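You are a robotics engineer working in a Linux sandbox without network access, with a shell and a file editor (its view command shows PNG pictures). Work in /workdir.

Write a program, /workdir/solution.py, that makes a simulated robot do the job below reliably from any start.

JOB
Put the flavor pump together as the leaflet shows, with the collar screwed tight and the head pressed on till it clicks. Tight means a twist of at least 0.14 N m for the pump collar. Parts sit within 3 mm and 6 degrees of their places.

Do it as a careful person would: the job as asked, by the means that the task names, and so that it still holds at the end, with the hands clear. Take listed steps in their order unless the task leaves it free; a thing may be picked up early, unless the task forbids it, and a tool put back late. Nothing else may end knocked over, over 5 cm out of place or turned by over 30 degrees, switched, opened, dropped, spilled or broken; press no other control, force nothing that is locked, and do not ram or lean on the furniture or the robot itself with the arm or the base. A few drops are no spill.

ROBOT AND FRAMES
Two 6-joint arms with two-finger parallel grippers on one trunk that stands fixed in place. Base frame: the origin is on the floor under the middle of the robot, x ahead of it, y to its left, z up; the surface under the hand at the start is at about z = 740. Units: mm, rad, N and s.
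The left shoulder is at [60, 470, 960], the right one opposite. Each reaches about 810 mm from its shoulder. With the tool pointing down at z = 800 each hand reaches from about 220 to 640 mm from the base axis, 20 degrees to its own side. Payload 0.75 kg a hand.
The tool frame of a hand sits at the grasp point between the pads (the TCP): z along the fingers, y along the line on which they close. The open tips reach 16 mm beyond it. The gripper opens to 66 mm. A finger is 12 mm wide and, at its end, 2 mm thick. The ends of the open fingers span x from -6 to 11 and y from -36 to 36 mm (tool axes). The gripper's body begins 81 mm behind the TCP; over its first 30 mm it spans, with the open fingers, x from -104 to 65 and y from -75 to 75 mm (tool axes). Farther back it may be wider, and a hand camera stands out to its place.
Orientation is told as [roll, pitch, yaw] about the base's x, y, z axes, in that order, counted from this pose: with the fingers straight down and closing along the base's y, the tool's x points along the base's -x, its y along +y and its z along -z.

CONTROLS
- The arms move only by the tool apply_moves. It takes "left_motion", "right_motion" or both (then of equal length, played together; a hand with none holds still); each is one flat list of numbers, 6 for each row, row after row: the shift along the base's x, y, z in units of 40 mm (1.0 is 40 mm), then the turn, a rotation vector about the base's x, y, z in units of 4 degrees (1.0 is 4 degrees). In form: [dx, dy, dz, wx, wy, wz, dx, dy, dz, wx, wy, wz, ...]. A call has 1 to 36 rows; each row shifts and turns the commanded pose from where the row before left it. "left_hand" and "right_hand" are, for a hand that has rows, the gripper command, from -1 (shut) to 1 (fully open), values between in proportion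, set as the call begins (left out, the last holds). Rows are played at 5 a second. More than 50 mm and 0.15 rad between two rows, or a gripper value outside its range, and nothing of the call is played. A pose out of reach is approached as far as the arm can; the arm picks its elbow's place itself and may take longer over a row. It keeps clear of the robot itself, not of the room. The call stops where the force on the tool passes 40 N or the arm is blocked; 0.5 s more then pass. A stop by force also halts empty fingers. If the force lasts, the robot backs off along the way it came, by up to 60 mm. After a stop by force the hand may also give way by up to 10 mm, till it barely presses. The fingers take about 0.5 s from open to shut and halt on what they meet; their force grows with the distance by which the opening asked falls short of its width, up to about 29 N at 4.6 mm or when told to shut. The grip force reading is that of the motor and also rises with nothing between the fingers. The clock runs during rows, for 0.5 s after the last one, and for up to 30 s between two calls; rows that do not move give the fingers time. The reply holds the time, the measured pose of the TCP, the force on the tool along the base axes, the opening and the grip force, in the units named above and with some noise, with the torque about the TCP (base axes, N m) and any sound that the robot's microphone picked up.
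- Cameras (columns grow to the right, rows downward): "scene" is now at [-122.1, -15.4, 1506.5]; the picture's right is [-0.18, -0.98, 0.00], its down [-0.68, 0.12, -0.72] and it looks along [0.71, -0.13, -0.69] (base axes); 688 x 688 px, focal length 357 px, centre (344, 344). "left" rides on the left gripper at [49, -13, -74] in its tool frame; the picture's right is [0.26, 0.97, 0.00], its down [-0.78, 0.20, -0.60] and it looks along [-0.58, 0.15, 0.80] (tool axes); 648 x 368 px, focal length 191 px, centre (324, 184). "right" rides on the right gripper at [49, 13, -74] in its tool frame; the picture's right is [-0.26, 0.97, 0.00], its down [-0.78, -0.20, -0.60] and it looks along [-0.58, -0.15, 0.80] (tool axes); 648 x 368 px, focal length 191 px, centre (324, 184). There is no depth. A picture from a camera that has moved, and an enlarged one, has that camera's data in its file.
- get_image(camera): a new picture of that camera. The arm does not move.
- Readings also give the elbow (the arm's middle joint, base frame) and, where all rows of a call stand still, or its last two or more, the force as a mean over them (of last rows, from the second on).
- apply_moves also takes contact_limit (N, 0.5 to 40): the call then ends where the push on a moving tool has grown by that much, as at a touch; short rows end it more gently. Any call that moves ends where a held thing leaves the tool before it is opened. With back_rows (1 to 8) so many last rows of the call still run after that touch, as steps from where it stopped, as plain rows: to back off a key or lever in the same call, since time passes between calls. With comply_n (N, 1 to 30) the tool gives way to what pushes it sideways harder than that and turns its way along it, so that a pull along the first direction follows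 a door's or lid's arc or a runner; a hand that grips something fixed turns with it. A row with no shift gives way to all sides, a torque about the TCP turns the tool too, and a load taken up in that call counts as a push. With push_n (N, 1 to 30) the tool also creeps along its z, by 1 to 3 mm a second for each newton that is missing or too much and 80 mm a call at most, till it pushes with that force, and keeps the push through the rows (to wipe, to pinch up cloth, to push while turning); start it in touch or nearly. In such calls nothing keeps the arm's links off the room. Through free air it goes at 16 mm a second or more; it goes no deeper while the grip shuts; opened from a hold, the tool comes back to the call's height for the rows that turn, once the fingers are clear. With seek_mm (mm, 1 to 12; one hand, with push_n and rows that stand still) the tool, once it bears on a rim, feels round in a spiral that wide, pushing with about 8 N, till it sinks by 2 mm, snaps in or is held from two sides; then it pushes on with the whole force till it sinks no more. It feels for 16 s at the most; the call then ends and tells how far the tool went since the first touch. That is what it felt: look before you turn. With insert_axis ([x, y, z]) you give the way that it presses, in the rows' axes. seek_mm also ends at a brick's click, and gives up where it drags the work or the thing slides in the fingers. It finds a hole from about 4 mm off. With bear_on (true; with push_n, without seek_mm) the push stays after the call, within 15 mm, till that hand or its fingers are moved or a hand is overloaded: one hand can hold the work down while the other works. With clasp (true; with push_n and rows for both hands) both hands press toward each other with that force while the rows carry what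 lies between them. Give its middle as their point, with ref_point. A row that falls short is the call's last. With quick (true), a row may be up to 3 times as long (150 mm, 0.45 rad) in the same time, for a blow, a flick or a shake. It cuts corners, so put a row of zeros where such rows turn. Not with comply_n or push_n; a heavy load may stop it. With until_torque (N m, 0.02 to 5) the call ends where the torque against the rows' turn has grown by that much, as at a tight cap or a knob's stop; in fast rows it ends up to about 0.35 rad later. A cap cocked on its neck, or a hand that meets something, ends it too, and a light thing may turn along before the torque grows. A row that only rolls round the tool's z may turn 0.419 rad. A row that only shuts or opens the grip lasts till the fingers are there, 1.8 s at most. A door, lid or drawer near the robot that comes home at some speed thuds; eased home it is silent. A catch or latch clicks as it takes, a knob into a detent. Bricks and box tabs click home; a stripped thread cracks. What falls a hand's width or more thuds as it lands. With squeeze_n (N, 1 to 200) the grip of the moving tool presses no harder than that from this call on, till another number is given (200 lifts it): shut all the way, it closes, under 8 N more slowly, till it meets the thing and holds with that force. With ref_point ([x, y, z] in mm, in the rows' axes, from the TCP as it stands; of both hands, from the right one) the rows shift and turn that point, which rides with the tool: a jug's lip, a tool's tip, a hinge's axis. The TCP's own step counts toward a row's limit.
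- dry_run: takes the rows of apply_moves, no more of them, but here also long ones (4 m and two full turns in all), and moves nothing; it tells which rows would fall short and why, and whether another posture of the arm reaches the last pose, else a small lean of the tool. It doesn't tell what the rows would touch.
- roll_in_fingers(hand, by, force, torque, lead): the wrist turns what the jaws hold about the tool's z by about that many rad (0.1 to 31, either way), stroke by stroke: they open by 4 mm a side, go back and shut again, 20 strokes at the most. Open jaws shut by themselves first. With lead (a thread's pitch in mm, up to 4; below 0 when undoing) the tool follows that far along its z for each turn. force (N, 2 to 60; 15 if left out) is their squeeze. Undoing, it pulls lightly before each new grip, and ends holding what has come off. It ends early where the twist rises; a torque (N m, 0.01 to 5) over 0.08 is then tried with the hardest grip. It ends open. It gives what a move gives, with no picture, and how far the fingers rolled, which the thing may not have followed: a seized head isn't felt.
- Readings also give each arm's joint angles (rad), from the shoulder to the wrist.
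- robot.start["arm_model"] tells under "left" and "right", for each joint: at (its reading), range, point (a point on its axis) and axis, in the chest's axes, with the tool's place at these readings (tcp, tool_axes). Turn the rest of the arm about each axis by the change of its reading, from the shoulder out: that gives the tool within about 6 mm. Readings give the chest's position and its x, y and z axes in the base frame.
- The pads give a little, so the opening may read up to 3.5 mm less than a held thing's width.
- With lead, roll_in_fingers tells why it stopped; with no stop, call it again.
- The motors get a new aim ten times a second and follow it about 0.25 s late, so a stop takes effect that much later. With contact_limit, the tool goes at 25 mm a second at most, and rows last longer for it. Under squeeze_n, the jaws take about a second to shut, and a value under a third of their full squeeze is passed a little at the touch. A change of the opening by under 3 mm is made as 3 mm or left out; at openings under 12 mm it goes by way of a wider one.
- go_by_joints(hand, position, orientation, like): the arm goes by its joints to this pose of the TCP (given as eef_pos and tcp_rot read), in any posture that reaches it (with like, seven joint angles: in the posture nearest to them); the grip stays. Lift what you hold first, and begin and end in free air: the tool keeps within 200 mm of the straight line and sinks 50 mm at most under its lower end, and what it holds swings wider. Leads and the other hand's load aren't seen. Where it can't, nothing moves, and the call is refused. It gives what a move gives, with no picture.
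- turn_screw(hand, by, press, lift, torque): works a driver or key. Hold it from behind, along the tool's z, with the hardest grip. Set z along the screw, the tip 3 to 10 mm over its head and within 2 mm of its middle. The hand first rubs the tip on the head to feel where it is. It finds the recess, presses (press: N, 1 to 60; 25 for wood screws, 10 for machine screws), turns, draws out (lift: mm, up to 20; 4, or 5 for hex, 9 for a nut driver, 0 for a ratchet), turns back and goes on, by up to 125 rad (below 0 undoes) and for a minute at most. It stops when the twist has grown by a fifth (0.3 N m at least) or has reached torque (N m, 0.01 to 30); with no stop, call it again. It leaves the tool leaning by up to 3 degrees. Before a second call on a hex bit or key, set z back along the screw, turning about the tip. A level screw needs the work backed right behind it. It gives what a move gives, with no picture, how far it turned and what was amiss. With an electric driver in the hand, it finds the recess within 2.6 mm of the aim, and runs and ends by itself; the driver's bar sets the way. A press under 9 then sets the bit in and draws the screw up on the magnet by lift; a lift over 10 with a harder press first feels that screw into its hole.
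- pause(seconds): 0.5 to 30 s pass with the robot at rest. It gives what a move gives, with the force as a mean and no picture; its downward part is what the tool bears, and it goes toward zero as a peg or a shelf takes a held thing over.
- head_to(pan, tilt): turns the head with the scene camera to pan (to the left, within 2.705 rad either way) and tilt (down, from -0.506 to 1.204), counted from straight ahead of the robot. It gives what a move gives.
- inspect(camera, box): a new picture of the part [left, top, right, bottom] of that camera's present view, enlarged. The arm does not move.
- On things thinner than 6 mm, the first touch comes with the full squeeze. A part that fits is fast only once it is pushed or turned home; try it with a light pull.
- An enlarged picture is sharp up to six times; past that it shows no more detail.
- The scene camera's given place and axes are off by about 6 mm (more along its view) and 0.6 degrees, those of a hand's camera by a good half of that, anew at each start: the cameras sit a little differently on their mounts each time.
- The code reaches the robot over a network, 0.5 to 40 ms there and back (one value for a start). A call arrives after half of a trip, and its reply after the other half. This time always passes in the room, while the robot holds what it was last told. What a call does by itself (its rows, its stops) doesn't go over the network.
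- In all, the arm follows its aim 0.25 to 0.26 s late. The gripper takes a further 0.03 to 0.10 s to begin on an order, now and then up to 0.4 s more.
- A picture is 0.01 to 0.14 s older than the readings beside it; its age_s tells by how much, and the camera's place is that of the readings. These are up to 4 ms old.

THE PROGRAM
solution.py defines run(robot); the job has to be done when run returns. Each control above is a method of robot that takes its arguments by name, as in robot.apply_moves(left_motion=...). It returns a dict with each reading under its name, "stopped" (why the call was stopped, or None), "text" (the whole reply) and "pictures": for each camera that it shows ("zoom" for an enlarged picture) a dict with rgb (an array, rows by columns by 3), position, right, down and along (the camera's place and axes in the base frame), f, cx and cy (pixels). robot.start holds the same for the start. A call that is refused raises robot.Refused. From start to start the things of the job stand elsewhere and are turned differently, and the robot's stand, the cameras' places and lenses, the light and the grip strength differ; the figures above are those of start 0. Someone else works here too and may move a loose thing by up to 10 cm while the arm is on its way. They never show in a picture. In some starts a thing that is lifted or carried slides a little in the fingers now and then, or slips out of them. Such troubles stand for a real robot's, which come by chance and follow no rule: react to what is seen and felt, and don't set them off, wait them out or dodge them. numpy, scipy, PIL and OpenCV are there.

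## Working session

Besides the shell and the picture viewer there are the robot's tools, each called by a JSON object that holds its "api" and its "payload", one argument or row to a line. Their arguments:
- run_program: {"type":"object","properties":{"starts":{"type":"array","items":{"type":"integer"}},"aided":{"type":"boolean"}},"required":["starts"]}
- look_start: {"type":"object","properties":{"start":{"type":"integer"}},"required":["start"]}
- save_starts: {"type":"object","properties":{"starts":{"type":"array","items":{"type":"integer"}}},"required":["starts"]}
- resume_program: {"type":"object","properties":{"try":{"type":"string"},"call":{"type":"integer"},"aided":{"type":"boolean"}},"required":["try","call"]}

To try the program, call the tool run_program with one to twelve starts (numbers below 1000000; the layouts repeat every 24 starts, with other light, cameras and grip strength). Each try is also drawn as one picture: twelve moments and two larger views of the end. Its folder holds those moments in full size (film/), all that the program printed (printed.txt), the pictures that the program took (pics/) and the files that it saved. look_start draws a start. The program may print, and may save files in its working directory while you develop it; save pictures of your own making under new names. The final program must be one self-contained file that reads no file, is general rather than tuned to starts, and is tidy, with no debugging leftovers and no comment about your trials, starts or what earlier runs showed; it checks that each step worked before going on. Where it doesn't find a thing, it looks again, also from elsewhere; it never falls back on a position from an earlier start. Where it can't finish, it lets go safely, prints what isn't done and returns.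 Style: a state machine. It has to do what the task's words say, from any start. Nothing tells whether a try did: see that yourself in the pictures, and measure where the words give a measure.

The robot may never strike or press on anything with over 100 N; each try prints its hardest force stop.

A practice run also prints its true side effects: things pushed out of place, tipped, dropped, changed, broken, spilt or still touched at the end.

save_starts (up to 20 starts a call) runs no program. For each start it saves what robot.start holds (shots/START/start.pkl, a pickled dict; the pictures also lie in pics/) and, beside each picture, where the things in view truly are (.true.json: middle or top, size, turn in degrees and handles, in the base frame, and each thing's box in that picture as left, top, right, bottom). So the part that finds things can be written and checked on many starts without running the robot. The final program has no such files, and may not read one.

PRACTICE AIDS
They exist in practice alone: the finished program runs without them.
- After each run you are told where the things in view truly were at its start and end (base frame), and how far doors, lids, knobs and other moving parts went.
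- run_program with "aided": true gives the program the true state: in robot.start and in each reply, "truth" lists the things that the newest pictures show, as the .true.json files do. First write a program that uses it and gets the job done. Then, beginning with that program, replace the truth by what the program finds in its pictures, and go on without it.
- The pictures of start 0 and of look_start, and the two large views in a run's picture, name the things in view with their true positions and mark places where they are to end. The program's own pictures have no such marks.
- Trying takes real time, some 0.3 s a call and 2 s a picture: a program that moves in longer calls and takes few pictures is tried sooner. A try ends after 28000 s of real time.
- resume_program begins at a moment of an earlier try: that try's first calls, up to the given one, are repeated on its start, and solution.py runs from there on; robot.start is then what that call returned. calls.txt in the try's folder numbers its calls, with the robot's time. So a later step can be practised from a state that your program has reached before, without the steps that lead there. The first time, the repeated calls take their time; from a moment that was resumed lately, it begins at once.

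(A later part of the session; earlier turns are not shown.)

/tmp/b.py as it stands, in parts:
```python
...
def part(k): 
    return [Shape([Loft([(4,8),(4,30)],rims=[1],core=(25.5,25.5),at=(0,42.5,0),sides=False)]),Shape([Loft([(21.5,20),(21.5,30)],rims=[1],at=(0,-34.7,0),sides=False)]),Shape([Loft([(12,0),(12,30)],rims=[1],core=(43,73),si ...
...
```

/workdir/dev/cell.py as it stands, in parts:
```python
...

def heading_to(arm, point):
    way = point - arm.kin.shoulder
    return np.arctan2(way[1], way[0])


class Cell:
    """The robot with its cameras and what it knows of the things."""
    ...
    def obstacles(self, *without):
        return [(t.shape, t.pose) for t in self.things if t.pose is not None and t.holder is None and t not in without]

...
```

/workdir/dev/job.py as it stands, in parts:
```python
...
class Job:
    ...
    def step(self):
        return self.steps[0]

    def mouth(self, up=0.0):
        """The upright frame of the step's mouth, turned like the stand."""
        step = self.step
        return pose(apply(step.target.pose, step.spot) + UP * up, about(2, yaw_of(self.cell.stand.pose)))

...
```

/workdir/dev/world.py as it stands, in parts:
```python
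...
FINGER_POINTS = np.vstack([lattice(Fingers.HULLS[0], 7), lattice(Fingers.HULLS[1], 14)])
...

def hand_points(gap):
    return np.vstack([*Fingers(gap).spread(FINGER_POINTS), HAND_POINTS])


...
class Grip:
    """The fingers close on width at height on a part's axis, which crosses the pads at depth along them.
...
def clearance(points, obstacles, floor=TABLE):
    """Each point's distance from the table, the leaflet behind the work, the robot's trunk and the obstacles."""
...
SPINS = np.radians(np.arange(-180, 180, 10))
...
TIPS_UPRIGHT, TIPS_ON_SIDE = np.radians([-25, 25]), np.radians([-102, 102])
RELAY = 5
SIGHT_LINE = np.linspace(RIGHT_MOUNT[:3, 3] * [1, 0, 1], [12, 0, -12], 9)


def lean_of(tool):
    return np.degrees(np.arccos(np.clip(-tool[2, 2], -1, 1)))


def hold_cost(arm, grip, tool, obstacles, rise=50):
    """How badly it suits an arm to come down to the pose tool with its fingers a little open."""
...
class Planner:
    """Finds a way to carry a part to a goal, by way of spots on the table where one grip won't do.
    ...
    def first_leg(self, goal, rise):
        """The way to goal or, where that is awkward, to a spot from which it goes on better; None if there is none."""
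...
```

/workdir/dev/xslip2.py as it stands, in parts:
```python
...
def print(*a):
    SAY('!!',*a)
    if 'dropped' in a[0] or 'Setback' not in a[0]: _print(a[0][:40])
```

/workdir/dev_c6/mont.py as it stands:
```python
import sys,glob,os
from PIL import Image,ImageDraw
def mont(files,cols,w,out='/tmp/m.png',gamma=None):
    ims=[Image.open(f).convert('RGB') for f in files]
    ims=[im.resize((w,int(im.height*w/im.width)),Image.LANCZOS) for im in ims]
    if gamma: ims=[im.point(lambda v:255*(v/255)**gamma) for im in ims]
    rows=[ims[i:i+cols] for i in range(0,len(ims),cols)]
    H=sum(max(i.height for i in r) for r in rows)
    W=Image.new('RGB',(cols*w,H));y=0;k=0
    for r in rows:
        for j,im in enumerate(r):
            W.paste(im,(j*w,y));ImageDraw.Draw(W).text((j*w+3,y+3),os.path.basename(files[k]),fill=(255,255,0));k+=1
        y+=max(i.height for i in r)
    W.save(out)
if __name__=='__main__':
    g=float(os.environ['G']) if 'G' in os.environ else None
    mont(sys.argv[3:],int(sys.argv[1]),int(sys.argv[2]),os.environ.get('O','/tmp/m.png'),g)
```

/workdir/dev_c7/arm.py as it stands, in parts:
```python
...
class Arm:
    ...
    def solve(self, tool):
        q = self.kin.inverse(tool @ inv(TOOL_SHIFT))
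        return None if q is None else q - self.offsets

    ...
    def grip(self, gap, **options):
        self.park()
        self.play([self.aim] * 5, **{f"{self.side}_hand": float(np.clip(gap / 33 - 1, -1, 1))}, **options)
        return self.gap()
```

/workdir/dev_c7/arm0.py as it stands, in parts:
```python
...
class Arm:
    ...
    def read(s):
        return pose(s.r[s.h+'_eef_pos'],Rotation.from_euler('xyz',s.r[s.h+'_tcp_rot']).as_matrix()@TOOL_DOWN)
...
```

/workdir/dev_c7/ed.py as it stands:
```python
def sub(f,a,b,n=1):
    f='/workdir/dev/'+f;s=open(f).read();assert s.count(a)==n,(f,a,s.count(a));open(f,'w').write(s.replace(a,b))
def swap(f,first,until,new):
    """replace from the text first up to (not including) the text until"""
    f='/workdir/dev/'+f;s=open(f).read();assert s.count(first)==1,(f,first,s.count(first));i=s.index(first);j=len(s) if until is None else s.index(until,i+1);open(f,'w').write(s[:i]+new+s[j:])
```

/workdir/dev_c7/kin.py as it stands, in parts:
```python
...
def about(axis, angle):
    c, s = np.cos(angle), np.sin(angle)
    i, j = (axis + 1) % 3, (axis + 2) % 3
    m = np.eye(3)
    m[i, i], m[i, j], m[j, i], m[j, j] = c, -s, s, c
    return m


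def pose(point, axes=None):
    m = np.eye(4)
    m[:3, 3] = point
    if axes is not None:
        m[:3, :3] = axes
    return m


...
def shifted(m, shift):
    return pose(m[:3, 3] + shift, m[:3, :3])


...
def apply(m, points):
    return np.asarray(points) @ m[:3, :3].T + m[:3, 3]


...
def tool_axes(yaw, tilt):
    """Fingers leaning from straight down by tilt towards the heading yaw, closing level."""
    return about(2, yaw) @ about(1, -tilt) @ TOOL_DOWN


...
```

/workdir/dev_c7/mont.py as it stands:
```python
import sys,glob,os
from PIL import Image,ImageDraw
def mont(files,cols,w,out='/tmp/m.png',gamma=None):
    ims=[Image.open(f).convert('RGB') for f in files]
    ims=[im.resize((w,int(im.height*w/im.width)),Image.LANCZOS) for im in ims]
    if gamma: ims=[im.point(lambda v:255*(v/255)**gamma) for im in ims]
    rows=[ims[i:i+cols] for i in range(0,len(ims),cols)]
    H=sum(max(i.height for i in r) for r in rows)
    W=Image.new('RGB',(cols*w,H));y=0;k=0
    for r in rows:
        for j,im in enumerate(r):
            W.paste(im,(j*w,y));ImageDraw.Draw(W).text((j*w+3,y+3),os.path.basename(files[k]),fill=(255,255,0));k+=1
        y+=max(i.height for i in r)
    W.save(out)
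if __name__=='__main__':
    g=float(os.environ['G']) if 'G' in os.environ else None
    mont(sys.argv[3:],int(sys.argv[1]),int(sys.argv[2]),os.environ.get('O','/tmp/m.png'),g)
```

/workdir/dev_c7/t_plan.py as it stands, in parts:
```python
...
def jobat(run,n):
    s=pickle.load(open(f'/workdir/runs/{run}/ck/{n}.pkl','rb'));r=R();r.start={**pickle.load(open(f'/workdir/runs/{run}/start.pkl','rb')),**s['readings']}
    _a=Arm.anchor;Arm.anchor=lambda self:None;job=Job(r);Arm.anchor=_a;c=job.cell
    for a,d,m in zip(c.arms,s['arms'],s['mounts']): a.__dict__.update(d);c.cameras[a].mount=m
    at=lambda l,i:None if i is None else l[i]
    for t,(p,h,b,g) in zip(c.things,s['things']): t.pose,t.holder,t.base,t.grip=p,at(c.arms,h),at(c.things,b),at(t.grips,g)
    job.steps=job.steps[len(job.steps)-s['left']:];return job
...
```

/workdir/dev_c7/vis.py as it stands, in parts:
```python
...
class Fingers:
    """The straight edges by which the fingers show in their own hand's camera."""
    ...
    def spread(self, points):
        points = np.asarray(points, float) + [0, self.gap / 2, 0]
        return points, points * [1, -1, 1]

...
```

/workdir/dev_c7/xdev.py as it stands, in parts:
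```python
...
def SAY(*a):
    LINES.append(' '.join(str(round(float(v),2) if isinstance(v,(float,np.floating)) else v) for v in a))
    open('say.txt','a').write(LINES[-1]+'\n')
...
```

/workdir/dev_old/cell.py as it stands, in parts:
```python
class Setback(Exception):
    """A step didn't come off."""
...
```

{"api": "run_program", "payload": {
  "starts": [202,203,204,205,218,220,222,224,240,241],
  "aided": true
}}

```text
start 202: the program ran to its end; ended at 1738 s after 1081 calls; force stops 0; side effects: none; picture: runs/040_start202/film.png
truly, at the start (base frame, mm): pump stand middle [477.0, -46.0, 755.0], turned -91.0 degrees; square pump jar middle [641.0, 66.0, 792.0], turned -74.0 degrees; pump barrel middle [673.0, -198.0, 801.0], turned -118.0 degrees; return spring middle [649.0, -242.0, 781.0], turned -118.0 degrees; pump plunger middle [629.0, -282.0, 800.0], turned -118.0 degrees; dose ring middle [523.0, -166.0, 747.0], turned -71.0 degrees; dosing cup middle [445.0, 143.0, 766.0], turned -93.0 degrees; pump collar middle [503.0, 236.0, 757.0], turned -114.0 degrees; pump head middle [358.0, -240.0, 754.0], turned -40.0 degrees; drying block middle [640.0, -260.0, 757.0], turned -118.0 degrees
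truly, at the end (base frame, mm): pump stand middle [477.0, -46.0, 755.0], turned -91.0 degrees; square pump jar middle [520.0, -47.0, 800.0], turned -92.0 degrees; pump barrel middle [520.0, -46.0, 814.0], turned -93.0 degrees; pump plunger middle [519.0, -47.0, 886.0], turned -122.0 degrees; dose ring middle [519.0, -46.0, 881.0], turned -115.0 degrees; dosing cup middle [443.0, -46.0, 786.0], turned -146.0 degrees; pump collar middle [520.0, -47.0, 856.0], turned -70.0 degrees; pump head middle [485.0, -46.0, 922.0], turned -90.0 degrees; hub cap middle [468.0, 445.0, 748.0], turned -90.0 degrees; wing nut middle [463.0, 515.0, 750.0], turned -20.0 degrees; crank grip middle [543.0, 460.0, 760.0], turned -90.0 degrees; wing nut middle [463.0, 590.0, 750.0], turned -70.0 degrees; churn crank middle [545.0, 562.0, 754.0], turned -85.0 degrees; churn bridge middle [628.0, 515.0, 746.0], turned -93.0 degrees; drying block middle [639.0, -261.0, 757.0], turned -117.0 degrees
Setback: dropped head
The pump is put together.

start 203: the program ran to its end; ended at 2005 s after 1186 calls; force stops 0; side effects: none; picture: runs/040_start203/film.png
truly, at the start (base frame, mm): pump stand middle [563.0, -48.0, 755.0], turned -66.0 degrees; square pump jar middle [669.0, 111.0, 792.0], turned -50.0 degrees; pump barrel middle [568.0, -197.0, 801.0], turned -59.0 degrees; return spring middle [594.0, -240.0, 781.0], turned -59.0 degrees; pump plunger middle [617.0, -279.0, 800.0], turned -59.0 degrees; dose ring middle [397.0, -82.0, 747.0], turned -123.0 degrees; dosing cup middle [482.0, 180.0, 766.0], turned -68.0 degrees; pump collar middle [661.0, 208.0, 757.0], turned -76.0 degrees; pump head middle [424.0, -331.0, 754.0], turned -15.0 degrees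; drying block middle [604.0, -257.0, 757.0], turned -59.0 degrees
truly, at the end (base frame, mm): pump stand middle [563.0, -48.0, 755.0], turned -66.0 degrees; square pump jar middle [601.0, -31.0, 800.0], turned -67.0 degrees; pump barrel middle [601.0, -31.0, 814.0], turned -83.0 degrees; pump plunger middle [600.0, -32.0, 886.0], turned -91.0 degrees; dose ring middle [601.0, -31.0, 880.0], turned 159.0 degrees; dosing cup middle [532.0, -63.0, 786.0], turned -147.0 degrees; pump collar middle [601.0, -31.0, 856.0], turned -136.0 degrees; pump head middle [571.0, -46.0, 924.0], turned -65.0 degrees; hub cap middle [468.0, 445.0, 748.0], turned -90.0 degrees; wing nut middle [463.0, 515.0, 750.0], turned -20.0 degrees; crank grip middle [543.0, 460.0, 760.0], turned -90.0 degrees; wing nut middle [463.0, 590.0, 750.0], turned -70.0 degrees; churn crank middle [545.0, 562.0, 754.0], turned -85.0 degrees; drying block middle [604.0, -257.0, 757.0], turned -59.0 degrees; churn bridge middle [628.0, 515.0, 746.0], turned -93.0 degrees
Setback: dropped spring
Setback: dropped collar
Setback: dropped head
The pump is put together.

start 204: the program ran to its end; ended at 2446 s after 1479 calls; force stops 0; side effects: none; picture: runs/040_start204/film.png
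truly, at the start (base frame, mm): pump stand middle [483.0, -82.0, 755.0], turned -94.0 degrees; square pump jar middle [576.0, 109.0, 792.0], turned -97.0 degrees; pump barrel middle [625.0, -225.0, 801.0], turned -82.0 degrees; return spring middle [632.0, -275.0, 781.0], turned -82.0 degrees; pump plunger middle [638.0, -320.0, 800.0], turned -82.0 degrees; dose ring middle [555.0, -212.0, 747.0], turned -82.0 degrees; dosing cup middle [452.0, 121.0, 766.0], turned -121.0 degrees; pump collar middle [539.0, 216.0, 757.0], turned -69.0 degrees; pump head middle [398.0, -259.0, 754.0], turned 17.0 degrees; drying block middle [634.0, -295.0, 757.0], turned -82.0 degrees
truly, at the end (base frame, mm): pump stand middle [483.0, -82.0, 755.0], turned -94.0 degrees; square pump jar middle [525.0, -85.0, 800.0], turned 174.0 degrees; pump barrel middle [525.0, -85.0, 814.0], turned -95.0 degrees; return spring middle [524.0, -85.0, 830.0], turned -35.0 degrees; pump plunger middle [524.0, -85.0, 886.0], turned -64.0 degrees; dose ring middle [524.0, -85.0, 880.0], turned -107.0 degrees; dosing cup middle [448.0, -79.0, 786.0], turned 131.0 degrees; pump collar middle [525.0, -85.0, 856.0], turned -132.0 degrees; pump head middle [491.0, -82.0, 923.0], turned -94.0 degrees; hub cap middle [468.0, 445.0, 748.0], turned -90.0 degrees; wing nut middle [463.0, 515.0, 750.0], turned -20.0 degrees; crank grip middle [543.0, 460.0, 760.0], turned -90.0 degrees; wing nut middle [463.0, 590.0, 750.0], turned -70.0 degrees; churn crank middle [545.0, 562.0, 754.0], turned -85.0 degrees; drying block middle [634.0, -295.0, 757.0], turned -82.0 degrees; churn bridge middle [628.0, 515.0, 746.0], turned -93.0 degrees
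Setback: dropped jar
Setback: dropped spring
Setback: dropped plunger
Setback: dropped collar
The pump is put together.

start 205: the program ran to its end; ended at 2417 s after 1343 calls; force stops 0; side effects: none; picture: runs/040_start205/film.png
truly, at the start (base frame, mm): pump stand middle [498.0, -54.0, 755.0], turned -96.0 degrees; square pump jar middle [621.0, 117.0, 792.0], turned -62.0 degrees; pump barrel middle [586.0, -230.0, 801.0], turned -98.0 degrees; return spring middle [579.0, -280.0, 781.0], turned -98.0 degrees; pump plunger middle [572.0, -324.0, 800.0], turned -98.0 degrees; dose ring middle [485.0, -196.0, 747.0], turned -120.0 degrees; dosing cup middle [540.0, 123.0, 766.0], turned -102.0 degrees; pump collar middle [543.0, 253.0, 757.0], turned -121.0 degrees; pump head middle [464.0, -288.0, 754.0], turned -20.0 degrees; drying block middle [576.0, -299.0, 757.0], turned -98.0 degrees
truly, at the end (base frame, mm): pump stand middle [499.0, -54.0, 755.0], turned -96.0 degrees; square pump jar middle [540.0, -58.0, 800.0], turned -97.0 degrees; pump barrel middle [540.0, -58.0, 814.0], turned -37.0 degrees; pump plunger middle [540.0, -58.0, 886.0], turned -49.0 degrees; dose ring middle [540.0, -58.0, 880.0], turned 22.0 degrees; dosing cup middle [670.0, 305.0, 761.0], turned 152.0 degrees; pump collar middle [540.0, -58.0, 856.0], turned -139.0 degrees; pump head middle [507.0, -55.0, 923.0], turned -96.0 degrees; hub cap middle [468.0, 445.0, 748.0], turned -90.0 degrees; wing nut middle [463.0, 515.0, 750.0], turned -20.0 degrees; crank grip middle [543.0, 460.0, 760.0], turned -90.0 degrees; wing nut middle [463.0, 590.0, 750.0], turned -70.0 degrees; drying block middle [576.0, -300.0, 757.0], turned -98.0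 degrees; churn crank middle [545.0, 562.0, 754.0], turned -85.0 degrees; churn bridge middle [628.0, 515.0, 746.0], turned -93.0 degrees; churn tub middle [513.0, 750.0, 828.0], turned -90.0 degrees
Setback: dropped dose ring
Setback: dropped cup
Not done: cup into the round pocket; hea
Setback: dropped head
The pump is put together.

start 218: the program ran to its end; ended at 2478 s after 1442 calls; force stops 0; side effects: none; picture: runs/040_start218/film.png
truly, at the start (base frame, mm): pump stand middle [526.0, -78.0, 755.0], turned -77.0 degrees; square pump jar middle [647.0, 117.0, 792.0], turned -85.0 degrees; pump barrel middle [608.0, -201.0, 801.0], turned -93.0 degrees; return spring middle [605.0, -251.0, 781.0], turned -93.0 degrees; pump plunger middle [602.0, -296.0, 800.0], turned -93.0 degrees; dose ring middle [366.0, -107.0, 747.0], turned -75.0 degrees; dosing cup middle [393.0, 69.0, 766.0], turned -63.0 degrees; pump collar middle [471.0, 122.0, 757.0], turned -104.0 degrees; pump head middle [481.0, -354.0, 754.0], turned -4.0 degrees; drying block middle [604.0, -271.0, 757.0], turned -93.0 degrees
truly, at the end (base frame, mm): pump stand middle [526.0, -78.0, 755.0], turned -78.0 degrees; square pump jar middle [567.0, -69.0, 800.0], turned -169.0 degrees; pump barrel middle [567.0, -69.0, 814.0], turned -41.0 degrees; valve ball middle [567.0, -69.0, 803.0], turned -63.0 degrees; return spring middle [567.0, -68.0, 830.0], turned 110.0 degrees; pump plunger middle [566.0, -69.0, 886.0], turned -25.0 degrees; dose ring middle [567.0, -69.0, 880.0], turned -4.0 degrees; dosing cup middle [492.0, -85.0, 786.0], turned 155.0 degrees; pump collar middle [567.0, -69.0, 856.0], turned -18.0 degrees; pump head middle [533.0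, -78.0, 922.0], turned -75.0 degrees; hub cap middle [468.0, 445.0, 748.0], turned -90.0 degrees; wing nut middle [463.0, 515.0, 750.0], turned -20.0 degrees; crank grip middle [543.0, 460.0, 760.0], turned -90.0 degrees; wing nut middle [463.0, 590.0, 750.0], turned -70.0 degrees; churn crank middle [545.0, 562.0, 754.0], turned -85.0 degrees; drying block middle [604.0, -272.0, 757.0], turned -92.0 degrees
Setback: dropped spring
Setback: dropped collar
Setback: dropped cup
Setback: dropped head
The pump is put together.

start 220: the program ran to its end; ended at 2676 s after 1532 calls; force stops 0; side effects: none; picture: runs/040_start220/film.png
truly, at the start (base frame, mm): pump stand middle [505.0, -16.0, 755.0], turned -60.0 degrees; square pump jar middle [624.0, 132.0, 792.0], turned -64.0 degrees; pump barrel middle [618.0, -237.0, 801.0], turned -109.0 degrees; return spring middle [601.0, -284.0, 781.0], turned -109.0 degrees; pump plunger middle [586.0, -326.0, 800.0], turned -109.0 degrees; dose ring middle [565.0, -157.0, 747.0], turned -115.0 degrees; dosing cup middle [434.0, 162.0, 766.0], turned -111.0 degrees; pump collar middle [495.0, 251.0, 757.0], turned -74.0 degrees; pump head middle [352.0, -268.0, 754.0], turned -5.0 degrees; drying block middle [595.0, -303.0, 757.0], turned -109.0 degrees; hub cap middle [468.0, 445.0, 748.0], turned -90.0 degrees
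truly, at the end (base frame, mm): pump stand middle [505.0, -16.0, 755.0], turned -59.0 degrees; square pump jar middle [541.0, 6.0, 800.0], turned 29.0 degrees; pump barrel middle [541.0, 6.0, 814.0], turned -123.0 degrees; pump plunger middle [540.0, 5.0, 886.0], turned -124.0 degrees; dose ring middle [541.0, 5.0, 880.0], turned 63.0 degrees; dosing cup middle [475.0, -33.0, 786.0], turned -144.0 degrees; pump collar middle [541.0, 6.0, 856.0], turned 23.0 degrees; pump head middle [510.0, -10.0, 922.0], turned -63.0 degrees; hub cap middle [468.0, 445.0, 748.0], turned -90.0 degrees; wing nut middle [463.0, 515.0, 750.0], turned -20.0 degrees; crank grip middle [543.0, 460.0, 760.0], turned -90.0 degrees; wing nut middle [463.0, 590.0, 750.0], turned -70.0 degrees; churn crank middle [545.0, 562.0, 754.0], turned -85.0 degrees; drying block middle [595.0, -301.0, 757.0], turned -109.0 degrees; churn bridge middle [628.0, 515.0, 746.0], turned -93.0 degrees; churn tub middle [513.0, 750.0, 828.0], turned -90.0 degrees
Setback: dropped jar
Setback: dropped spring
Setback: dropped collar
Setback: dropped dose ring
Setback: dropped cup
Setback: dropped head
The pump is put together.

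start 222: the program ran to its end; ended at 2284 s after 1287 calls; force stops 0; side effects: none; picture: runs/040_start222/film.png
truly, at the start (base frame, mm): pump stand middle [502.0, -62.0, 755.0], turned -75.0 degrees; square pump jar middle [580.0, 80.0, 792.0], turned -77.0 degrees; pump barrel middle [572.0, -224.0, 801.0], turned -94.0 degrees; return spring middle [568.0, -274.0, 781.0], turned -94.0 degrees; pump plunger middle [565.0, -319.0, 800.0], turned -94.0 degrees; dose ring middle [402.0, -190.0, 747.0], turned -87.0 degrees; dosing cup middle [360.0, 42.0, 766.0], turned -77.0 degrees; pump collar middle [542.0, 237.0, 757.0], turned -124.0 degrees; pump head middle [429.0, -300.0, 754.0], turned -29.0 degrees; drying block middle [567.0, -294.0, 757.0], turned -94.0 degrees
truly, at the end (base frame, mm): pump stand middle [502.0, -62.0, 755.0], turned -75.0 degrees; square pump jar middle [543.0, -50.0, 800.0], turned -75.0 degrees; pump barrel middle [543.0, -50.0, 814.0], turned -97.0 degrees; pump plunger middle [542.0, -51.0, 886.0], turned -99.0 degrees; dose ring middle [543.0, -51.0, 880.0], turned -162.0 degrees; dosing cup middle [470.0, -71.0, 786.0], turned -89.0 degrees; pump collar middle [543.0, -51.0, 856.0], turned 160.0 degrees; pump head middle [510.0, -60.0, 922.0], turned -74.0 degrees; hub cap middle [468.0, 445.0, 748.0], turned -90.0 degrees; wing nut middle [463.0, 515.0, 750.0], turned -20.0 degrees; crank grip middle [543.0, 460.0, 760.0], turned -90.0 degrees; drying block middle [567.0, -294.0, 757.0], turned -93.0 degrees; wing nut middle [463.0, 590.0, 750.0], turned -70.0 degrees; churn crank middle [545.0, 562.0, 754.0], turned -85.0 degrees; churn bridge middle [628.0, 515.0, 746.0], turned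 -93.0 degrees
Setback: dropped jar
Setback: dropped dose ring
Setback: dropped head
The pump is put together.

start 224: the program ran to its end; ended at 438 s after 160 calls; force stops 0; side effects: none; picture: runs/040_start224/film.png
truly, at the start (base frame, mm): pump stand middle [516.0, -20.0, 755.0], turned -119.0 degrees; square pump jar middle [643.0, 123.0, 792.0], turned -62.0 degrees; pump barrel middle [570.0, -224.0, 801.0], turned -68.0 degrees; return spring middle [589.0, -270.0, 781.0], turned -68.0 degrees; pump plunger middle [606.0, -312.0, 800.0], turned -68.0 degrees; dose ring middle [374.0, -107.0, 747.0], turned -90.0 degrees; dosing cup middle [518.0, 143.0, 766.0], turned -108.0 degrees; pump collar middle [547.0, 243.0, 757.0], turned -75.0 degrees; pump head middle [371.0, -303.0, 754.0], turned 10.0 degrees; drying block middle [596.0, -289.0, 757.0], turned -68.0 degrees
truly, at the end (base frame, mm): pump stand middle [516.0, -20.0, 755.0], turned -119.0 degrees; square pump jar middle [595.0, 139.0, 768.0], turned 78.0 degrees; pump barrel middle [570.0, -224.0, 801.0], turned -68.0 degrees; return spring middle [589.0, -270.0, 781.0], turned -68.0 degrees; pump plunger middle [606.0, -312.0, 800.0], turned -68.0 degrees; dose ring middle [374.0, -107.0, 747.0], turned -90.0 degrees; dosing cup middle [463.0, 120.0, 766.0], turned -108.0 degrees; pump collar middle [547.0, 243.0, 757.0], turned -75.0 degrees; pump head middle [371.0, -303.0, 754.0], turned 10.0 degrees; hub cap middle [468.0, 445.0, 748.0], turned -90.0 degrees; wing nut middle [463.0, 515.0, 750.0], turned -20.0 degrees; crank grip middle [543.0, 460.0, 760.0], turned -90.0 degrees; wing nut middle [463.0, 590.0, 750.0], turned -70.0 degrees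; churn crank middle [545.0, 562.0, 754.0], turned -85.0 degrees; drying block middle [596.0, -289.0, 757.0], turned -68.0 degrees; churn bridge middle [628.0, 515.0, 746.0], turned -93.0 degrees
Setback: dropped jar
Not done: jar into the square pocket; ba

start 240: the program ran to its end; ended at 2636 s after 1441 calls; force stops 0; side effects: none; picture: runs/040_start240/film.png
truly, at the start (base frame, mm): pump stand middle [537.0, 1.0, 755.0], turned -89.0 degrees; square pump jar middle [621.0, 121.0, 792.0], turned -82.0 degrees; pump barrel middle [565.0, -218.0, 801.0], turned -62.0 degrees; return spring middle [589.0, -262.0, 781.0], turned -62.0 degrees; pump plunger middle [610.0, -302.0, 800.0], turned -62.0 degrees; dose ring middle [406.0, -75.0, 747.0], turned -78.0 degrees; dosing cup middle [458.0, 155.0, 766.0], turned -104.0 degrees; pump collar middle [538.0, 179.0, 757.0], turned -117.0 degrees; pump head middle [383.0, -293.0, 754.0], turned -10.0 degrees; drying block middle [598.0, -280.0, 757.0], turned -62.0 degrees
truly, at the end (base frame, mm): pump stand middle [537.0, 1.0, 755.0], turned -89.0 degrees; square pump jar middle [579.0, 2.0, 800.0], turned 90.0 degrees; pump barrel middle [579.0, 2.0, 814.0], turned -130.0 degrees; return spring middle [578.0, 2.0, 830.0], turned 20.0 degrees; pump plunger middle [578.0, 2.0, 886.0], turned -98.0 degrees; dose ring middle [578.0, 2.0, 880.0], turned -159.0 degrees; dosing cup middle [501.0, 0.0, 786.0], turned -126.0 degrees; pump collar middle [579.0, 2.0, 856.0], turned -34.0 degrees; pump head middle [544.0, 2.0, 922.0], turned -89.0 degrees; hub cap middle [468.0, 445.0, 748.0], turned -90.0 degrees; wing nut middle [463.0, 515.0, 750.0], turned -20.0 degrees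; crank grip middle [543.0, 460.0, 760.0], turned -90.0 degrees; wing nut middle [463.0, 590.0, 750.0], turned -70.0 degrees; drying block middle [598.0, -280.0, 757.0], turned -62.0 degrees; churn crank middle [545.0, 562.0, 754.0], turned -85.0 degrees; churn bridge middle [628.0, 515.0, 746.0], turned -93.0 degrees
Setback: dropped jar
Setback: dropped collar
Setback: dropped cup
Setback: dropped head
The pump is put together.

start 241: the program ran to its end; ended at 1145 s after 624 calls; force stops 0; side effects: none; picture: runs/040_start241/film.png
truly, at the start (base frame, mm): pump stand middle [500.0, -46.0, 755.0], turned -112.0 degrees; square pump jar middle [580.0, 109.0, 792.0], turned -79.0 degrees; pump barrel middle [572.0, -201.0, 801.0], turned -59.0 degrees; return spring middle [598.0, -244.0, 781.0], turned -59.0 degrees; pump plunger middle [621.0, -282.0, 800.0], turned -59.0 degrees; dose ring middle [347.0, -132.0, 747.0], turned -117.0 degrees; dosing cup middle [490.0, 105.0, 766.0], turned -90.0 degrees; pump collar middle [547.0, 199.0, 757.0], turned -126.0 degrees; pump head middle [419.0, -275.0, 754.0], turned 6.0 degrees; drying block middle [608.0, -261.0, 757.0], turned -59.0 degrees
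truly, at the end (base frame, mm): pump stand middle [500.0, -46.0, 755.0], turned -112.0 degrees; square pump jar middle [539.0, -61.0, 800.0], turned -112.0 degrees; pump barrel middle [539.0, -61.0, 814.0], turned -95.0 degrees; pump plunger middle [539.0, -61.0, 886.0], turned -63.0 degrees; dose ring middle [347.0, -132.0, 747.0], turned -117.0 degrees; dosing cup middle [490.0, 105.0, 766.0], turned -90.0 degrees; pump collar middle [539.0, 27.0, 762.0], turned 40.0 degrees; pump head middle [419.0, -275.0, 754.0], turned 6.0 degrees; hub cap middle [468.0, 445.0, 748.0], turned -90.0 degrees; wing nut middle [463.0, 515.0, 750.0], turned -20.0 degrees; crank grip middle [543.0, 460.0, 760.0], turned -90.0 degrees; wing nut middle [463.0, 590.0, 750.0], turned -70.0 degrees; churn crank middle [545.0, 562.0, 754.0], turned -85.0 degrees; drying block middle [604.0, -263.0, 757.0], turned -59.0 degrees; churn bridge middle [628.0, 515.0, 746.0], turned -93.0 degrees
Setback: dropped barrel
Setback: dropped collar
Not done: collar screwed on; dose ring o
```

```bash
cd /workdir; cp final_037.py solution.py; cut -c1-200 runs/040_start224/say.txt | head -70
```

```text
CALIBRATE jar call 2 t 1 cpu 0 MB 131
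  calibrated 8 [0.24 0.37 0.23 0.48 0.45 0.41 0.41 0.56] [-5.94  2.68] 1.84
SURVEY jar call 28 t 68 cpu 5 MB 248
PICK jar call 31 t 68 cpu 8 MB 248
  plan jar left 6.98 50.0 100 
    0 jar [0.47] [-1.3 -1.3  0.1 -0.1  0.5  0.2]
    1 jar [0.46 0.4 ] [-0.1 -0.  -0.  -0.   0.5  0.2]
  gripped [1.17 0.31 1.44] 35.5
INSERT jar call 61 t 111 cpu 9 MB 248
  drop jar 0.69 [567.04   8.91 858.45] 61.84
!! Setback: dropped jar
RECOVER jar call 65 t 121 cpu 9 MB 248
SURVEY jar call 68 t 124 cpu 9 MB 248
  made out 2 jar [611. 129. 760.] [594.77 138.62 766.71] [(69, 89, 77, 88)]
   truth jar [595.0, 139.0, 768.0] [740.0, 796.0] 78.0 90 @ 82
  made out 3 jar [594.77 138.62 766.71] [594.74 137.88 767.13] [(208, 89, 78, 89)]
   truth jar [595.0, 139.0, 768.0] [740.0, 796.0] 78.0 90 @ 92
PICK jar call 92 t 196 cpu 48 MB 252
  plan cup left 0.35 20.0 40 [  0.   0.   1. 460. 120. 740.]
    4 cup [0.73] [-1.4 -1.   2.2 -0.1 -0.2 -0. ]
    5 cup [0.75 0.74] [-0.1  0.1  0.1 -0.1 -0.2 -0. ]
  gripped [ 0.27 -0.02 -1.57] 44.0
SET_DOWN jar call 122 t 261 cpu 98 MB 252
    6 cup [0.72] [ 0.4  0.   0.6  0.  -0.1 -0. ]
SURVEY jar call 134 t 275 cpu 99 MB 252
PICK jar call 138 t 279 cpu 100 MB 252
!! Setback: no hand can take the jar to its place
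RECOVER jar call 138 t 279 cpu 142 MB 252
SURVEY jar call 140 t 311 cpu 142 MB 252
PICK jar call 143 t 311 cpu 143 MB 252
!! Setback: no hand can take the jar to its place
RECOVER jar call 143 t 311 cpu 181 MB 252
SURVEY jar call 145 t 343 cpu 181 MB 252
PICK jar call 148 t 343 cpu 182 MB 252
!! Setback: no hand can take the jar to its place
RECOVER jar call 148 t 343 cpu 219 MB 252
SURVEY jar call 150 t 374 cpu 219 MB 252
PICK jar call 153 t 374 cpu 221 MB 252
!! Setback: no hand can take the jar to its place
RECOVER jar call 153 t 374 cpu 258 MB 252
SURVEY jar call 155 t 406 cpu 258 MB 252
PICK jar call 158 t 406 cpu 259 MB 252
!! Setback: no hand can take the jar to its place
GIVE_UP jar call 158 t 406 cpu 296 MB 252
!! Not done: jar into the square pocket; barrel into the jar; ball into the barrel; spring into the barrel; plunger into the barrel; collar screwed on; dose ring onto the stem; cup into the round pock
```

```bash
cd /workdir; grep -n "drop collar" runs/040_start241/say.txt; sed -n '/drop collar/,$p' runs/040_start241/say.txt | cut -c1-200 | head -50; echo; sed -n '/drop cup/,/Not done/p' runs/040_start205/say.txt | cut -c1-170 | head -30
```

```text
112:  drop collar 0.69 [557.75  13.1  920.6 ] 159.7
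  drop collar 0.69 [557.75  13.1  920.6 ] 159.7
   heard: thud call 573
!! Setback: dropped collar
RECOVER collar call 574 t 904 cpu 102 MB 266
SURVEY collar call 577 t 907 cpu 102 MB 266
  made out 53 collar [548.  26. 760.] [536.59  30.71 764.99] [(157, 90, 130, 0), (131, 89, -49, 0)]
   truth collar [539.0, 27.0, 762.0] [731.0, 794.0] 40.0 90 @ 591
  made out 54 collar [536.59  30.71 764.99] [535.64  30.52 765.42] [(256, 90, 130, 89), (214, 89, -49, 0)]
   truth collar [539.0, 27.0, 762.0] [731.0, 794.0] 40.0 90 @ 601
PICK collar call 601 t 979 cpu 136 MB 290
!! Setback: no hand can take the collar to its place
RECOVER collar call 601 t 979 cpu 172 MB 290
SURVEY collar call 603 t 1010 cpu 172 MB 290
PICK collar call 607 t 1018 cpu 173 MB 290
!! Setback: no hand can take the collar to its place
RECOVER collar call 607 t 1018 cpu 208 MB 290
SURVEY collar call 609 t 1050 cpu 208 MB 290
PICK collar call 612 t 1050 cpu 209 MB 290
!! Setback: no hand can take the collar to its place
RECOVER collar call 612 t 1050 cpu 246 MB 290
SURVEY collar call 614 t 1081 cpu 247 MB 290
PICK collar call 617 t 1081 cpu 248 MB 290
!! Setback: no hand can take the collar to its place
RECOVER collar call 617 t 1081 cpu 282 MB 290
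SURVEY collar call 619 t 1113 cpu 282 MB 290
PICK collar call 622 t 1113 cpu 283 MB 290
!! Setback: no hand can take the collar to its place
GIVE_UP collar call 622 t 1113 cpu 315 MB 290
!! Not done: collar screwed on; dose ring onto the stem; cup into the round pocket; head pressed on

  drop cup 0.8 [471.01 -39.   901.21] 135.07
   heard: thud call 958
!! Setback: dropped cup
RECOVER cup call 959 t 1415 cpu 69 MB 292
SURVEY cup call 962 t 1418 cpu 69 MB 292
  made out 75 cup [674. 312. 760.] [668.   304.72 764.21] [(105, 85, 63, 0)]
   truth cup [670.0, 305.0, 761.0] [728.0, 795.0] 152.0 85 @ 976
  made out 76 cup [668.   304.72 764.21] [668.08 304.98 764.11] [(180, 85, 64, 89)]
   truth cup [670.0, 305.0, 761.0] [728.0, 795.0] 152.0 85 @ 986
PICK cup call 986 t 1479 cpu 82 MB 299
!! Setback: no hand can take the cup to its place
RECOVER cup call 986 t 1479 cpu 124 MB 299
SURVEY cup call 988 t 1510 cpu 124 MB 299
PICK cup call 992 t 1517 cpu 125 MB 299
!! Setback: no hand can take the cup to its place
RECOVER cup call 992 t 1517 cpu 169 MB 299
SURVEY cup call 994 t 1549 cpu 169 MB 299
PICK cup call 997 t 1549 cpu 170 MB 299
!! Setback: no hand can take the cup to its place
RECOVER cup call 997 t 1549 cpu 213 MB 299
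SURVEY cup call 999 t 1580 cpu 213 MB 299
PICK cup call 1002 t 1580 cpu 213 MB 299
!! Setback: no hand can take the cup to its place
RECOVER cup call 1002 t 1580 cpu 258 MB 299
SURVEY cup call 1004 t 1612 cpu 258 MB 299
PICK cup call 1007 t 1612 cpu 259 MB 299
!! Setback: no hand can take the cup to its place
GIVE_UP cup call 1007 t 1612 cpu 302 MB 299
!! Not done: cup into the round pocket; head pressed on
```

```bash
cd /workdir/dev; cat t_plan.py t_right.py; sed -n 60,117p kin.py; ls ../runs/040_start224/v ../runs/040_start241/v | tail -22 | tr '\n' ' '; python3 mont.py 1 1500 ../runs/040_start224/v/002_seek.jpg ../runs/040_start241/v/053_seek.jpg ../runs/040_start205/v/075_seek.jpg
```

```text
exec(open('/workdir/dev/t_cal.py').read())
def jobat(run,n):
    s=pickle.load(open(f'/workdir/runs/{run}/ck/{n}.pkl','rb'));r=R();r.start={**pickle.load(open(f'/workdir/runs/{run}/start.pkl','rb')),**s['readings']}
    _a=Arm.anchor;Arm.anchor=lambda self:None;job=Job(r);Arm.anchor=_a;c=job.cell
    for a,d,m in zip(c.arms,s['arms'],s['mounts']): a.__dict__.update(d);c.cameras[a].mount=m
    at=lambda l,i:None if i is None else l[i]
    for t,(p,h,b,g) in zip(c.things,s['things']): t.pose,t.holder,t.base,t.grip=p,at(c.arms,h),at(c.things,b),at(t.grips,g)
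    job.steps=job.steps[len(job.steps)-s['left']:];return job
def pics_of(run,ns,c,L=None):
    L=L or loadlog(run);out=[]
    for n in ns:
        e=next(e for e in L['log'] if e.get('n')==n and 'frames' in e);p=topic(e)
        p.tools={a:[x for x in L['plays'] if x['n']<e['call'] and x['side']==a.side][-1]['tool'] for a in c.arms}
        p.arm=min(c.arms,key=lambda a:np.linalg.norm((p.tools[a]@c.cameras[a].mount-p.pose)[:3,3]));out.append(p)
    return out
exec(open('/workdir/dev/t_plan.py').read())
job=jobat('036_start178',1150);c=job.cell;h=c.head;side=h.pose.copy()
print(side, np.degrees(np.arcsin(side[2,:3])))
rng=np.random.default_rng(int(sys.argv[1]))
for k in range(int(sys.argv[2])):
    kind=k%3
    axes=[side[:3,:3],np.diag([-1,1,1])@side[:3,:3]@np.diag([-1,1,1]),about(1,np.pi)][kind]
    while 1:
        yaw=rng.uniform(-np.pi,np.pi);xy=rng.uniform([270,-420],[640,200])
        h.pose=shifted(at_rest(HEAD,about(2,yaw)@axes),[*xy,TABLE])
        if clearance(h.skin(),c.obstacles(h),floor=0).min()>1: break
    t=time.time();p=Planner(c.arms,h,c.obstacles(h),[]).righting()
    L=lambda T:round(lean_of(T)*np.sign(-T[2,0]))
    print(kind,xy.round(),'axis',round(np.degrees(np.arctan2(h.pose[1,2],h.pose[0,2]))),'spout',round(np.degrees(np.arctan2(-h.pose[1,1],-h.pose[0,1]))),'room %.0f'%clearance(h.skin(),c.obstacles(h),floor=0).min(),
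      None if p is None else ('%.1f'%p.cost,p.arm.side,'take',L(h.pose@p.take),'leave',L(p.goal@p.leave),'tilt',round(np.degrees(np.arccos(p.goal[2,2]))),p.goal[:2,3].round()),'%.0fs'%(time.time()-t),flush=True)

def apply(m, points):
    return np.asarray(points) @ m[:3, :3].T + m[:3, 3]


def wrap(angle, period=2 * np.pi):
    return (angle + period / 2) % period - period / 2


def tool_axes(yaw, tilt):
    """Fingers leaning from straight down by tilt towards the heading yaw, closing level."""
    return about(2, yaw) @ about(1, -tilt) @ TOOL_DOWN


class Kinematics:
    """Waist, shoulder, elbow and a ball wrist; joint angles as read, without the unused third."""

    def __init__(self, model, chest):
        points, at = np.array(model["point"]), model["at"]
        self.shoulder = points[1] + chest
        self.upper = np.linalg.norm(points[3] - points[1])
        self.fore = np.linalg.norm(points[5] - points[3])
        self.hand = np.linalg.norm(model["tcp"] - points[5])
        self.crook = np.arccos((points[3] - points[1])[2] / self.upper) - at[1]
        self.side = np.sign(model["axis"][0][2])
        self.limits = np.delete(np.array(model["range"]), 2, axis=0)

    def chain(self, q):
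        """Tool pose, and a point on and the direction of each joint's axis."""
        s = self.side
        waist = about(2, s * q[0])
        elbow = self.shoulder + waist @ about(1, q[1] + self.crook) @ UP * self.upper
        fore = waist @ about(1, q[1] + q[2])
        wrist = elbow + fore[:, 2] * self.fore
        rolled = fore @ about(2, s * q[3])
        axes = rolled @ about(1, q[4]) @ about(2, s * q[5])
        points = np.array([self.shoulder, self.shoulder, elbow, wrist, wrist, wrist])
        lines = np.array([s * UP, waist[:, 1], waist[:, 1], s * fore[:, 2], rolled[:, 1], s * axes[:, 2]])
        return pose(wrist + axes[:, 2] * self.hand, axes), points, lines

    def forward(self, q):
        return self.chain(q)[0]

    def inverse(self, tool):
        """Joint angles for a tool pose, with the elbow up and the wrist bent forward, or None."""
        s = self.side
        d = tool[:3, 3] - tool[:3, 2] * self.hand - self.shoulder
        span = np.linalg.norm(d)
        bend = (span ** 2 - self.upper ** 2 - self.fore ** 2) / (2 * self.upper * self.fore)
        if abs(bend) >= 1:
            return None
        bend = np.arccos(bend)
        heading = np.arctan2(d[1], d[0])
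        lean = np.arccos(d[2] / span) - np.arctan2(self.fore * np.sin(bend), self.upper + self.fore * np.cos(bend))
        m = (about(2, heading) @ about(1, lean + bend)).T @ tool[:3, :3]
        pitch = np.arccos(np.clip(m[2, 2], -1, 1))
        a, b = np.arctan2(m[1, 2], m[0, 2]), np.arctan2(m[2, 1], -m[2, 0])
        return np.array([s * heading, lean - self.crook, bend + self.crook, s * a, pitch, s * b])
033_check_barrel.jpg 034_pick_block.jpg 035_pick_spring.jpg 036_pick_spring.jpg 037_insert_spring.jpg 038_insert_spring.jpg 039_insert_spring.jpg 040_insert_spring.jpg 041_check_barrel.jpg 042_pick_block.jpg 043_pick_plunger.jpg 044_pick_plunger.jpg 045_insert_plunger.jpg 046_insert_plunger.jpg 047_insert_plunger.jpg 048_insert_plunger.jpg 049_check_plunger.jpg 050_check_plunger.jpg 051_pick_collar.jpg 052_pick_collar.jpg 053_seek.jpg 054_seek.jpg 
```

View /tmp/m.png

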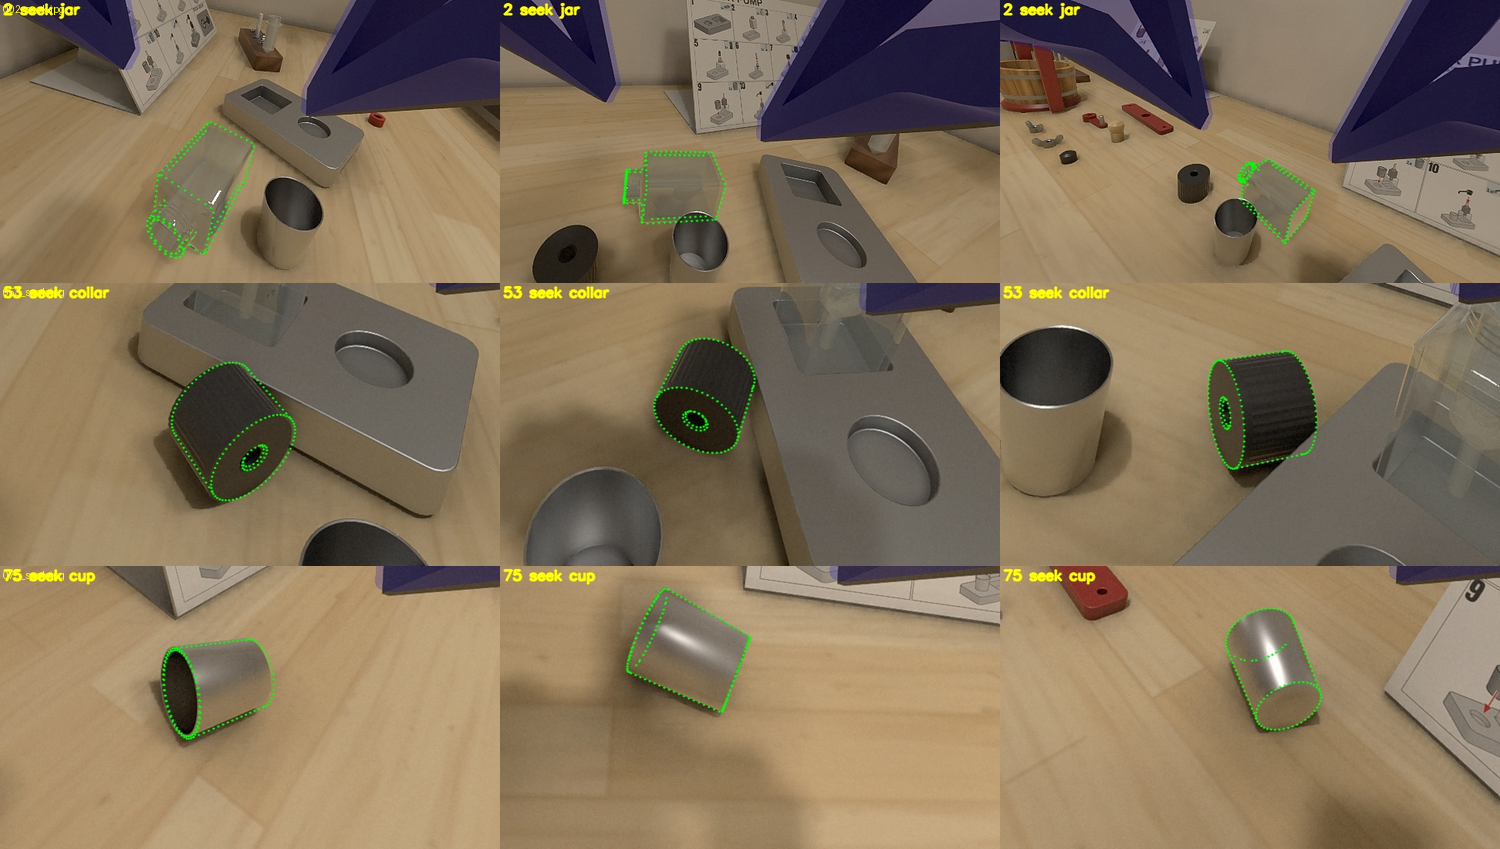

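```bash
cd /workdir; cp -r dev dev_c8; cd dev; cat > /tmp/e3.py <<'EOF'
exec(open('/workdir/dev/ed.py').read())
sub('cell.py','''def heading_to(arm, point):
    way = point - arm.kin.shoulder
    return np.arctan2(way[1], way[0])


''','')
sub('world.py','''def hand_points(gap):''','''def heading_to(arm, point):
    way = point - arm.kin.shoulder
    return np.arctan2(way[1], way[0])


def hand_points(gap):''')
s=open('/workdir/dev/world.py').read().rstrip('\n')
s+='''


def plan_rake(arms, part, obstacles):
    """The arm, the tool's first pose and the stroke that rake a part to where the hands get at it more easily."""
    skin, middle, options = part.skin(), part.middle(), []
    tip = np.append(middle[:2], skin[:, 2].min() + np.clip(np.ptp(skin[:, 2]) / 2 - 2, 7, 25))
    fingers, itself = np.vstack(Fingers(RAKE.opening).spread(FINGER_POINTS)), [(part.shape, part.pose)]

    def hardship(shift):
        reach = min(np.hypot(*(middle + shift - arm.kin.shoulder)[:2]) for arm in arms)
        return (max(reach - 500, 0) + max(320 - (middle + shift)[0], 0)) / 3 - room(shift)

    def room(shift):
        return min(clearance(skin + shift, obstacles, floor=0).min(), 30)

    for heading, length in product(SPINS[::2], (45, 80)):
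        way = about(2, heading)[:, 0]
        gain = hardship(0 * way) - hardship(length * way)
        if gain < 6 or min(room(far * way) for far in range(8, length, 8)) < min(room(0 * way) - 1, 4):
            continue
        for arm, swing, tilt, roll in product(arms, (-0.5, 0, 0.5), np.arange(0.2, 1.1, 0.15), (0, -1.5, 1.5)):
            tool = pose(tip, tool_axes(heading_to(arm, tip) + swing, tilt) @ about(2, roll)) @ pose(-RAKE.point)
            starts = (shifted(tool, -back * way) for back in range(12, 200, 6))
            start = next(t for t in starts if clearance(apply(t, fingers), itself, floor=0).min() > 7 or t[0, 3] > 715)
            cost = hold_cost(arm, RAKE, start, obstacles + itself)
            for far in range(20, length + 30, 20) if np.isfinite(cost) else ():
                cost = max(cost, hold_cost(arm, RAKE, shifted(start, far * way), obstacles))
            options.append((cost + 2 * tilt - gain / 2, arm, start, (length + 12) * way))
    cost, *rake = min(options, key=itemgetter(0), default=[np.inf])
    SAY("  rake", cost, *([rake[0].side, lean_of(rake[1]), rake[1][:3, 3], rake[2]] if rake else []))
    if not np.isfinite(cost):
        raise Setback(f"no hand can get at the {part.name}")
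    return rake
'''
open('/workdir/dev/world.py','w').write(s)
sub('world.py','RELAY = 5\n','RELAY = 5\nRAKE = Grip(0, 0, 16, use=())\n')
EOF
python3 /tmp/e3.py; cat > t_rake.py <<'EOF'
exec(open('/workdir/dev/t_plan.py').read())
for run,n in (('040_start224',138),('040_start241',601),('040_start205',986)):
    job=jobat(run,n);c=job.cell;p=job.step.part;t=time.time()
    try: arm,start,stroke=plan_rake(c.arms,p,c.obstacles(p))
    except Setback as e: print(e);continue
    print(run,p.middle(),'%.0fs'%(time.time()-t),arm.solve(start))
    p.pose=shifted(p.pose,stroke*0.85);step=job.step
    pl=Planner(c.arms,p,c.obstacles(p),[]).first_leg(job.mouth(-step.tip-step.depth),step.depth+step.tip+10);print('  then',pl and (pl.cost,pl.arm.side,pl.grip.height))
EOF
python3 t_rake.py; grep -l FAILED ../runs/039*/say.txt; grep -n -m3 "no hand" $(grep -l FAILED ../runs/039*/say.txt)
```

```text
  rake 3.84 left 37.24 [670.13 172.02 776.3 ] [-53.56 -19.5    0.  ]
040_start224 [594.74 137.88 767.13] 1s [ 0.44  1.03  0.98  0.14  0.48 -1.7 ]
  then (np.float64(10.406334994126535), 'left', 55)
  rake 13.39 left 28.65 [480.75  34.18 777.52] [92.  0.  0.]
040_start241 [535.64  30.52 765.42] 3s [ 0.81  0.83  1.33 -0.05  0.47 -1.36]
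  then (np.float64(12.276962782038296), 'left', 22)
  rake -5.67 left 45.84 [681.48 258.82 775.32] [-46.    79.67   0.  ]
040_start205 [668.08 304.98 764.11] 3s [ 0.49  1.01  1.11 -1.03  0.58 -0.05]
  then (np.float64(3.3929330612226503), 'left', 40)
../runs/039_start225/say.txt
19:!! Setback: no hand can take the head to its place
23:!! Setback: no hand can take the head to its place
27:!! Setback: no hand can take the head to its place
```

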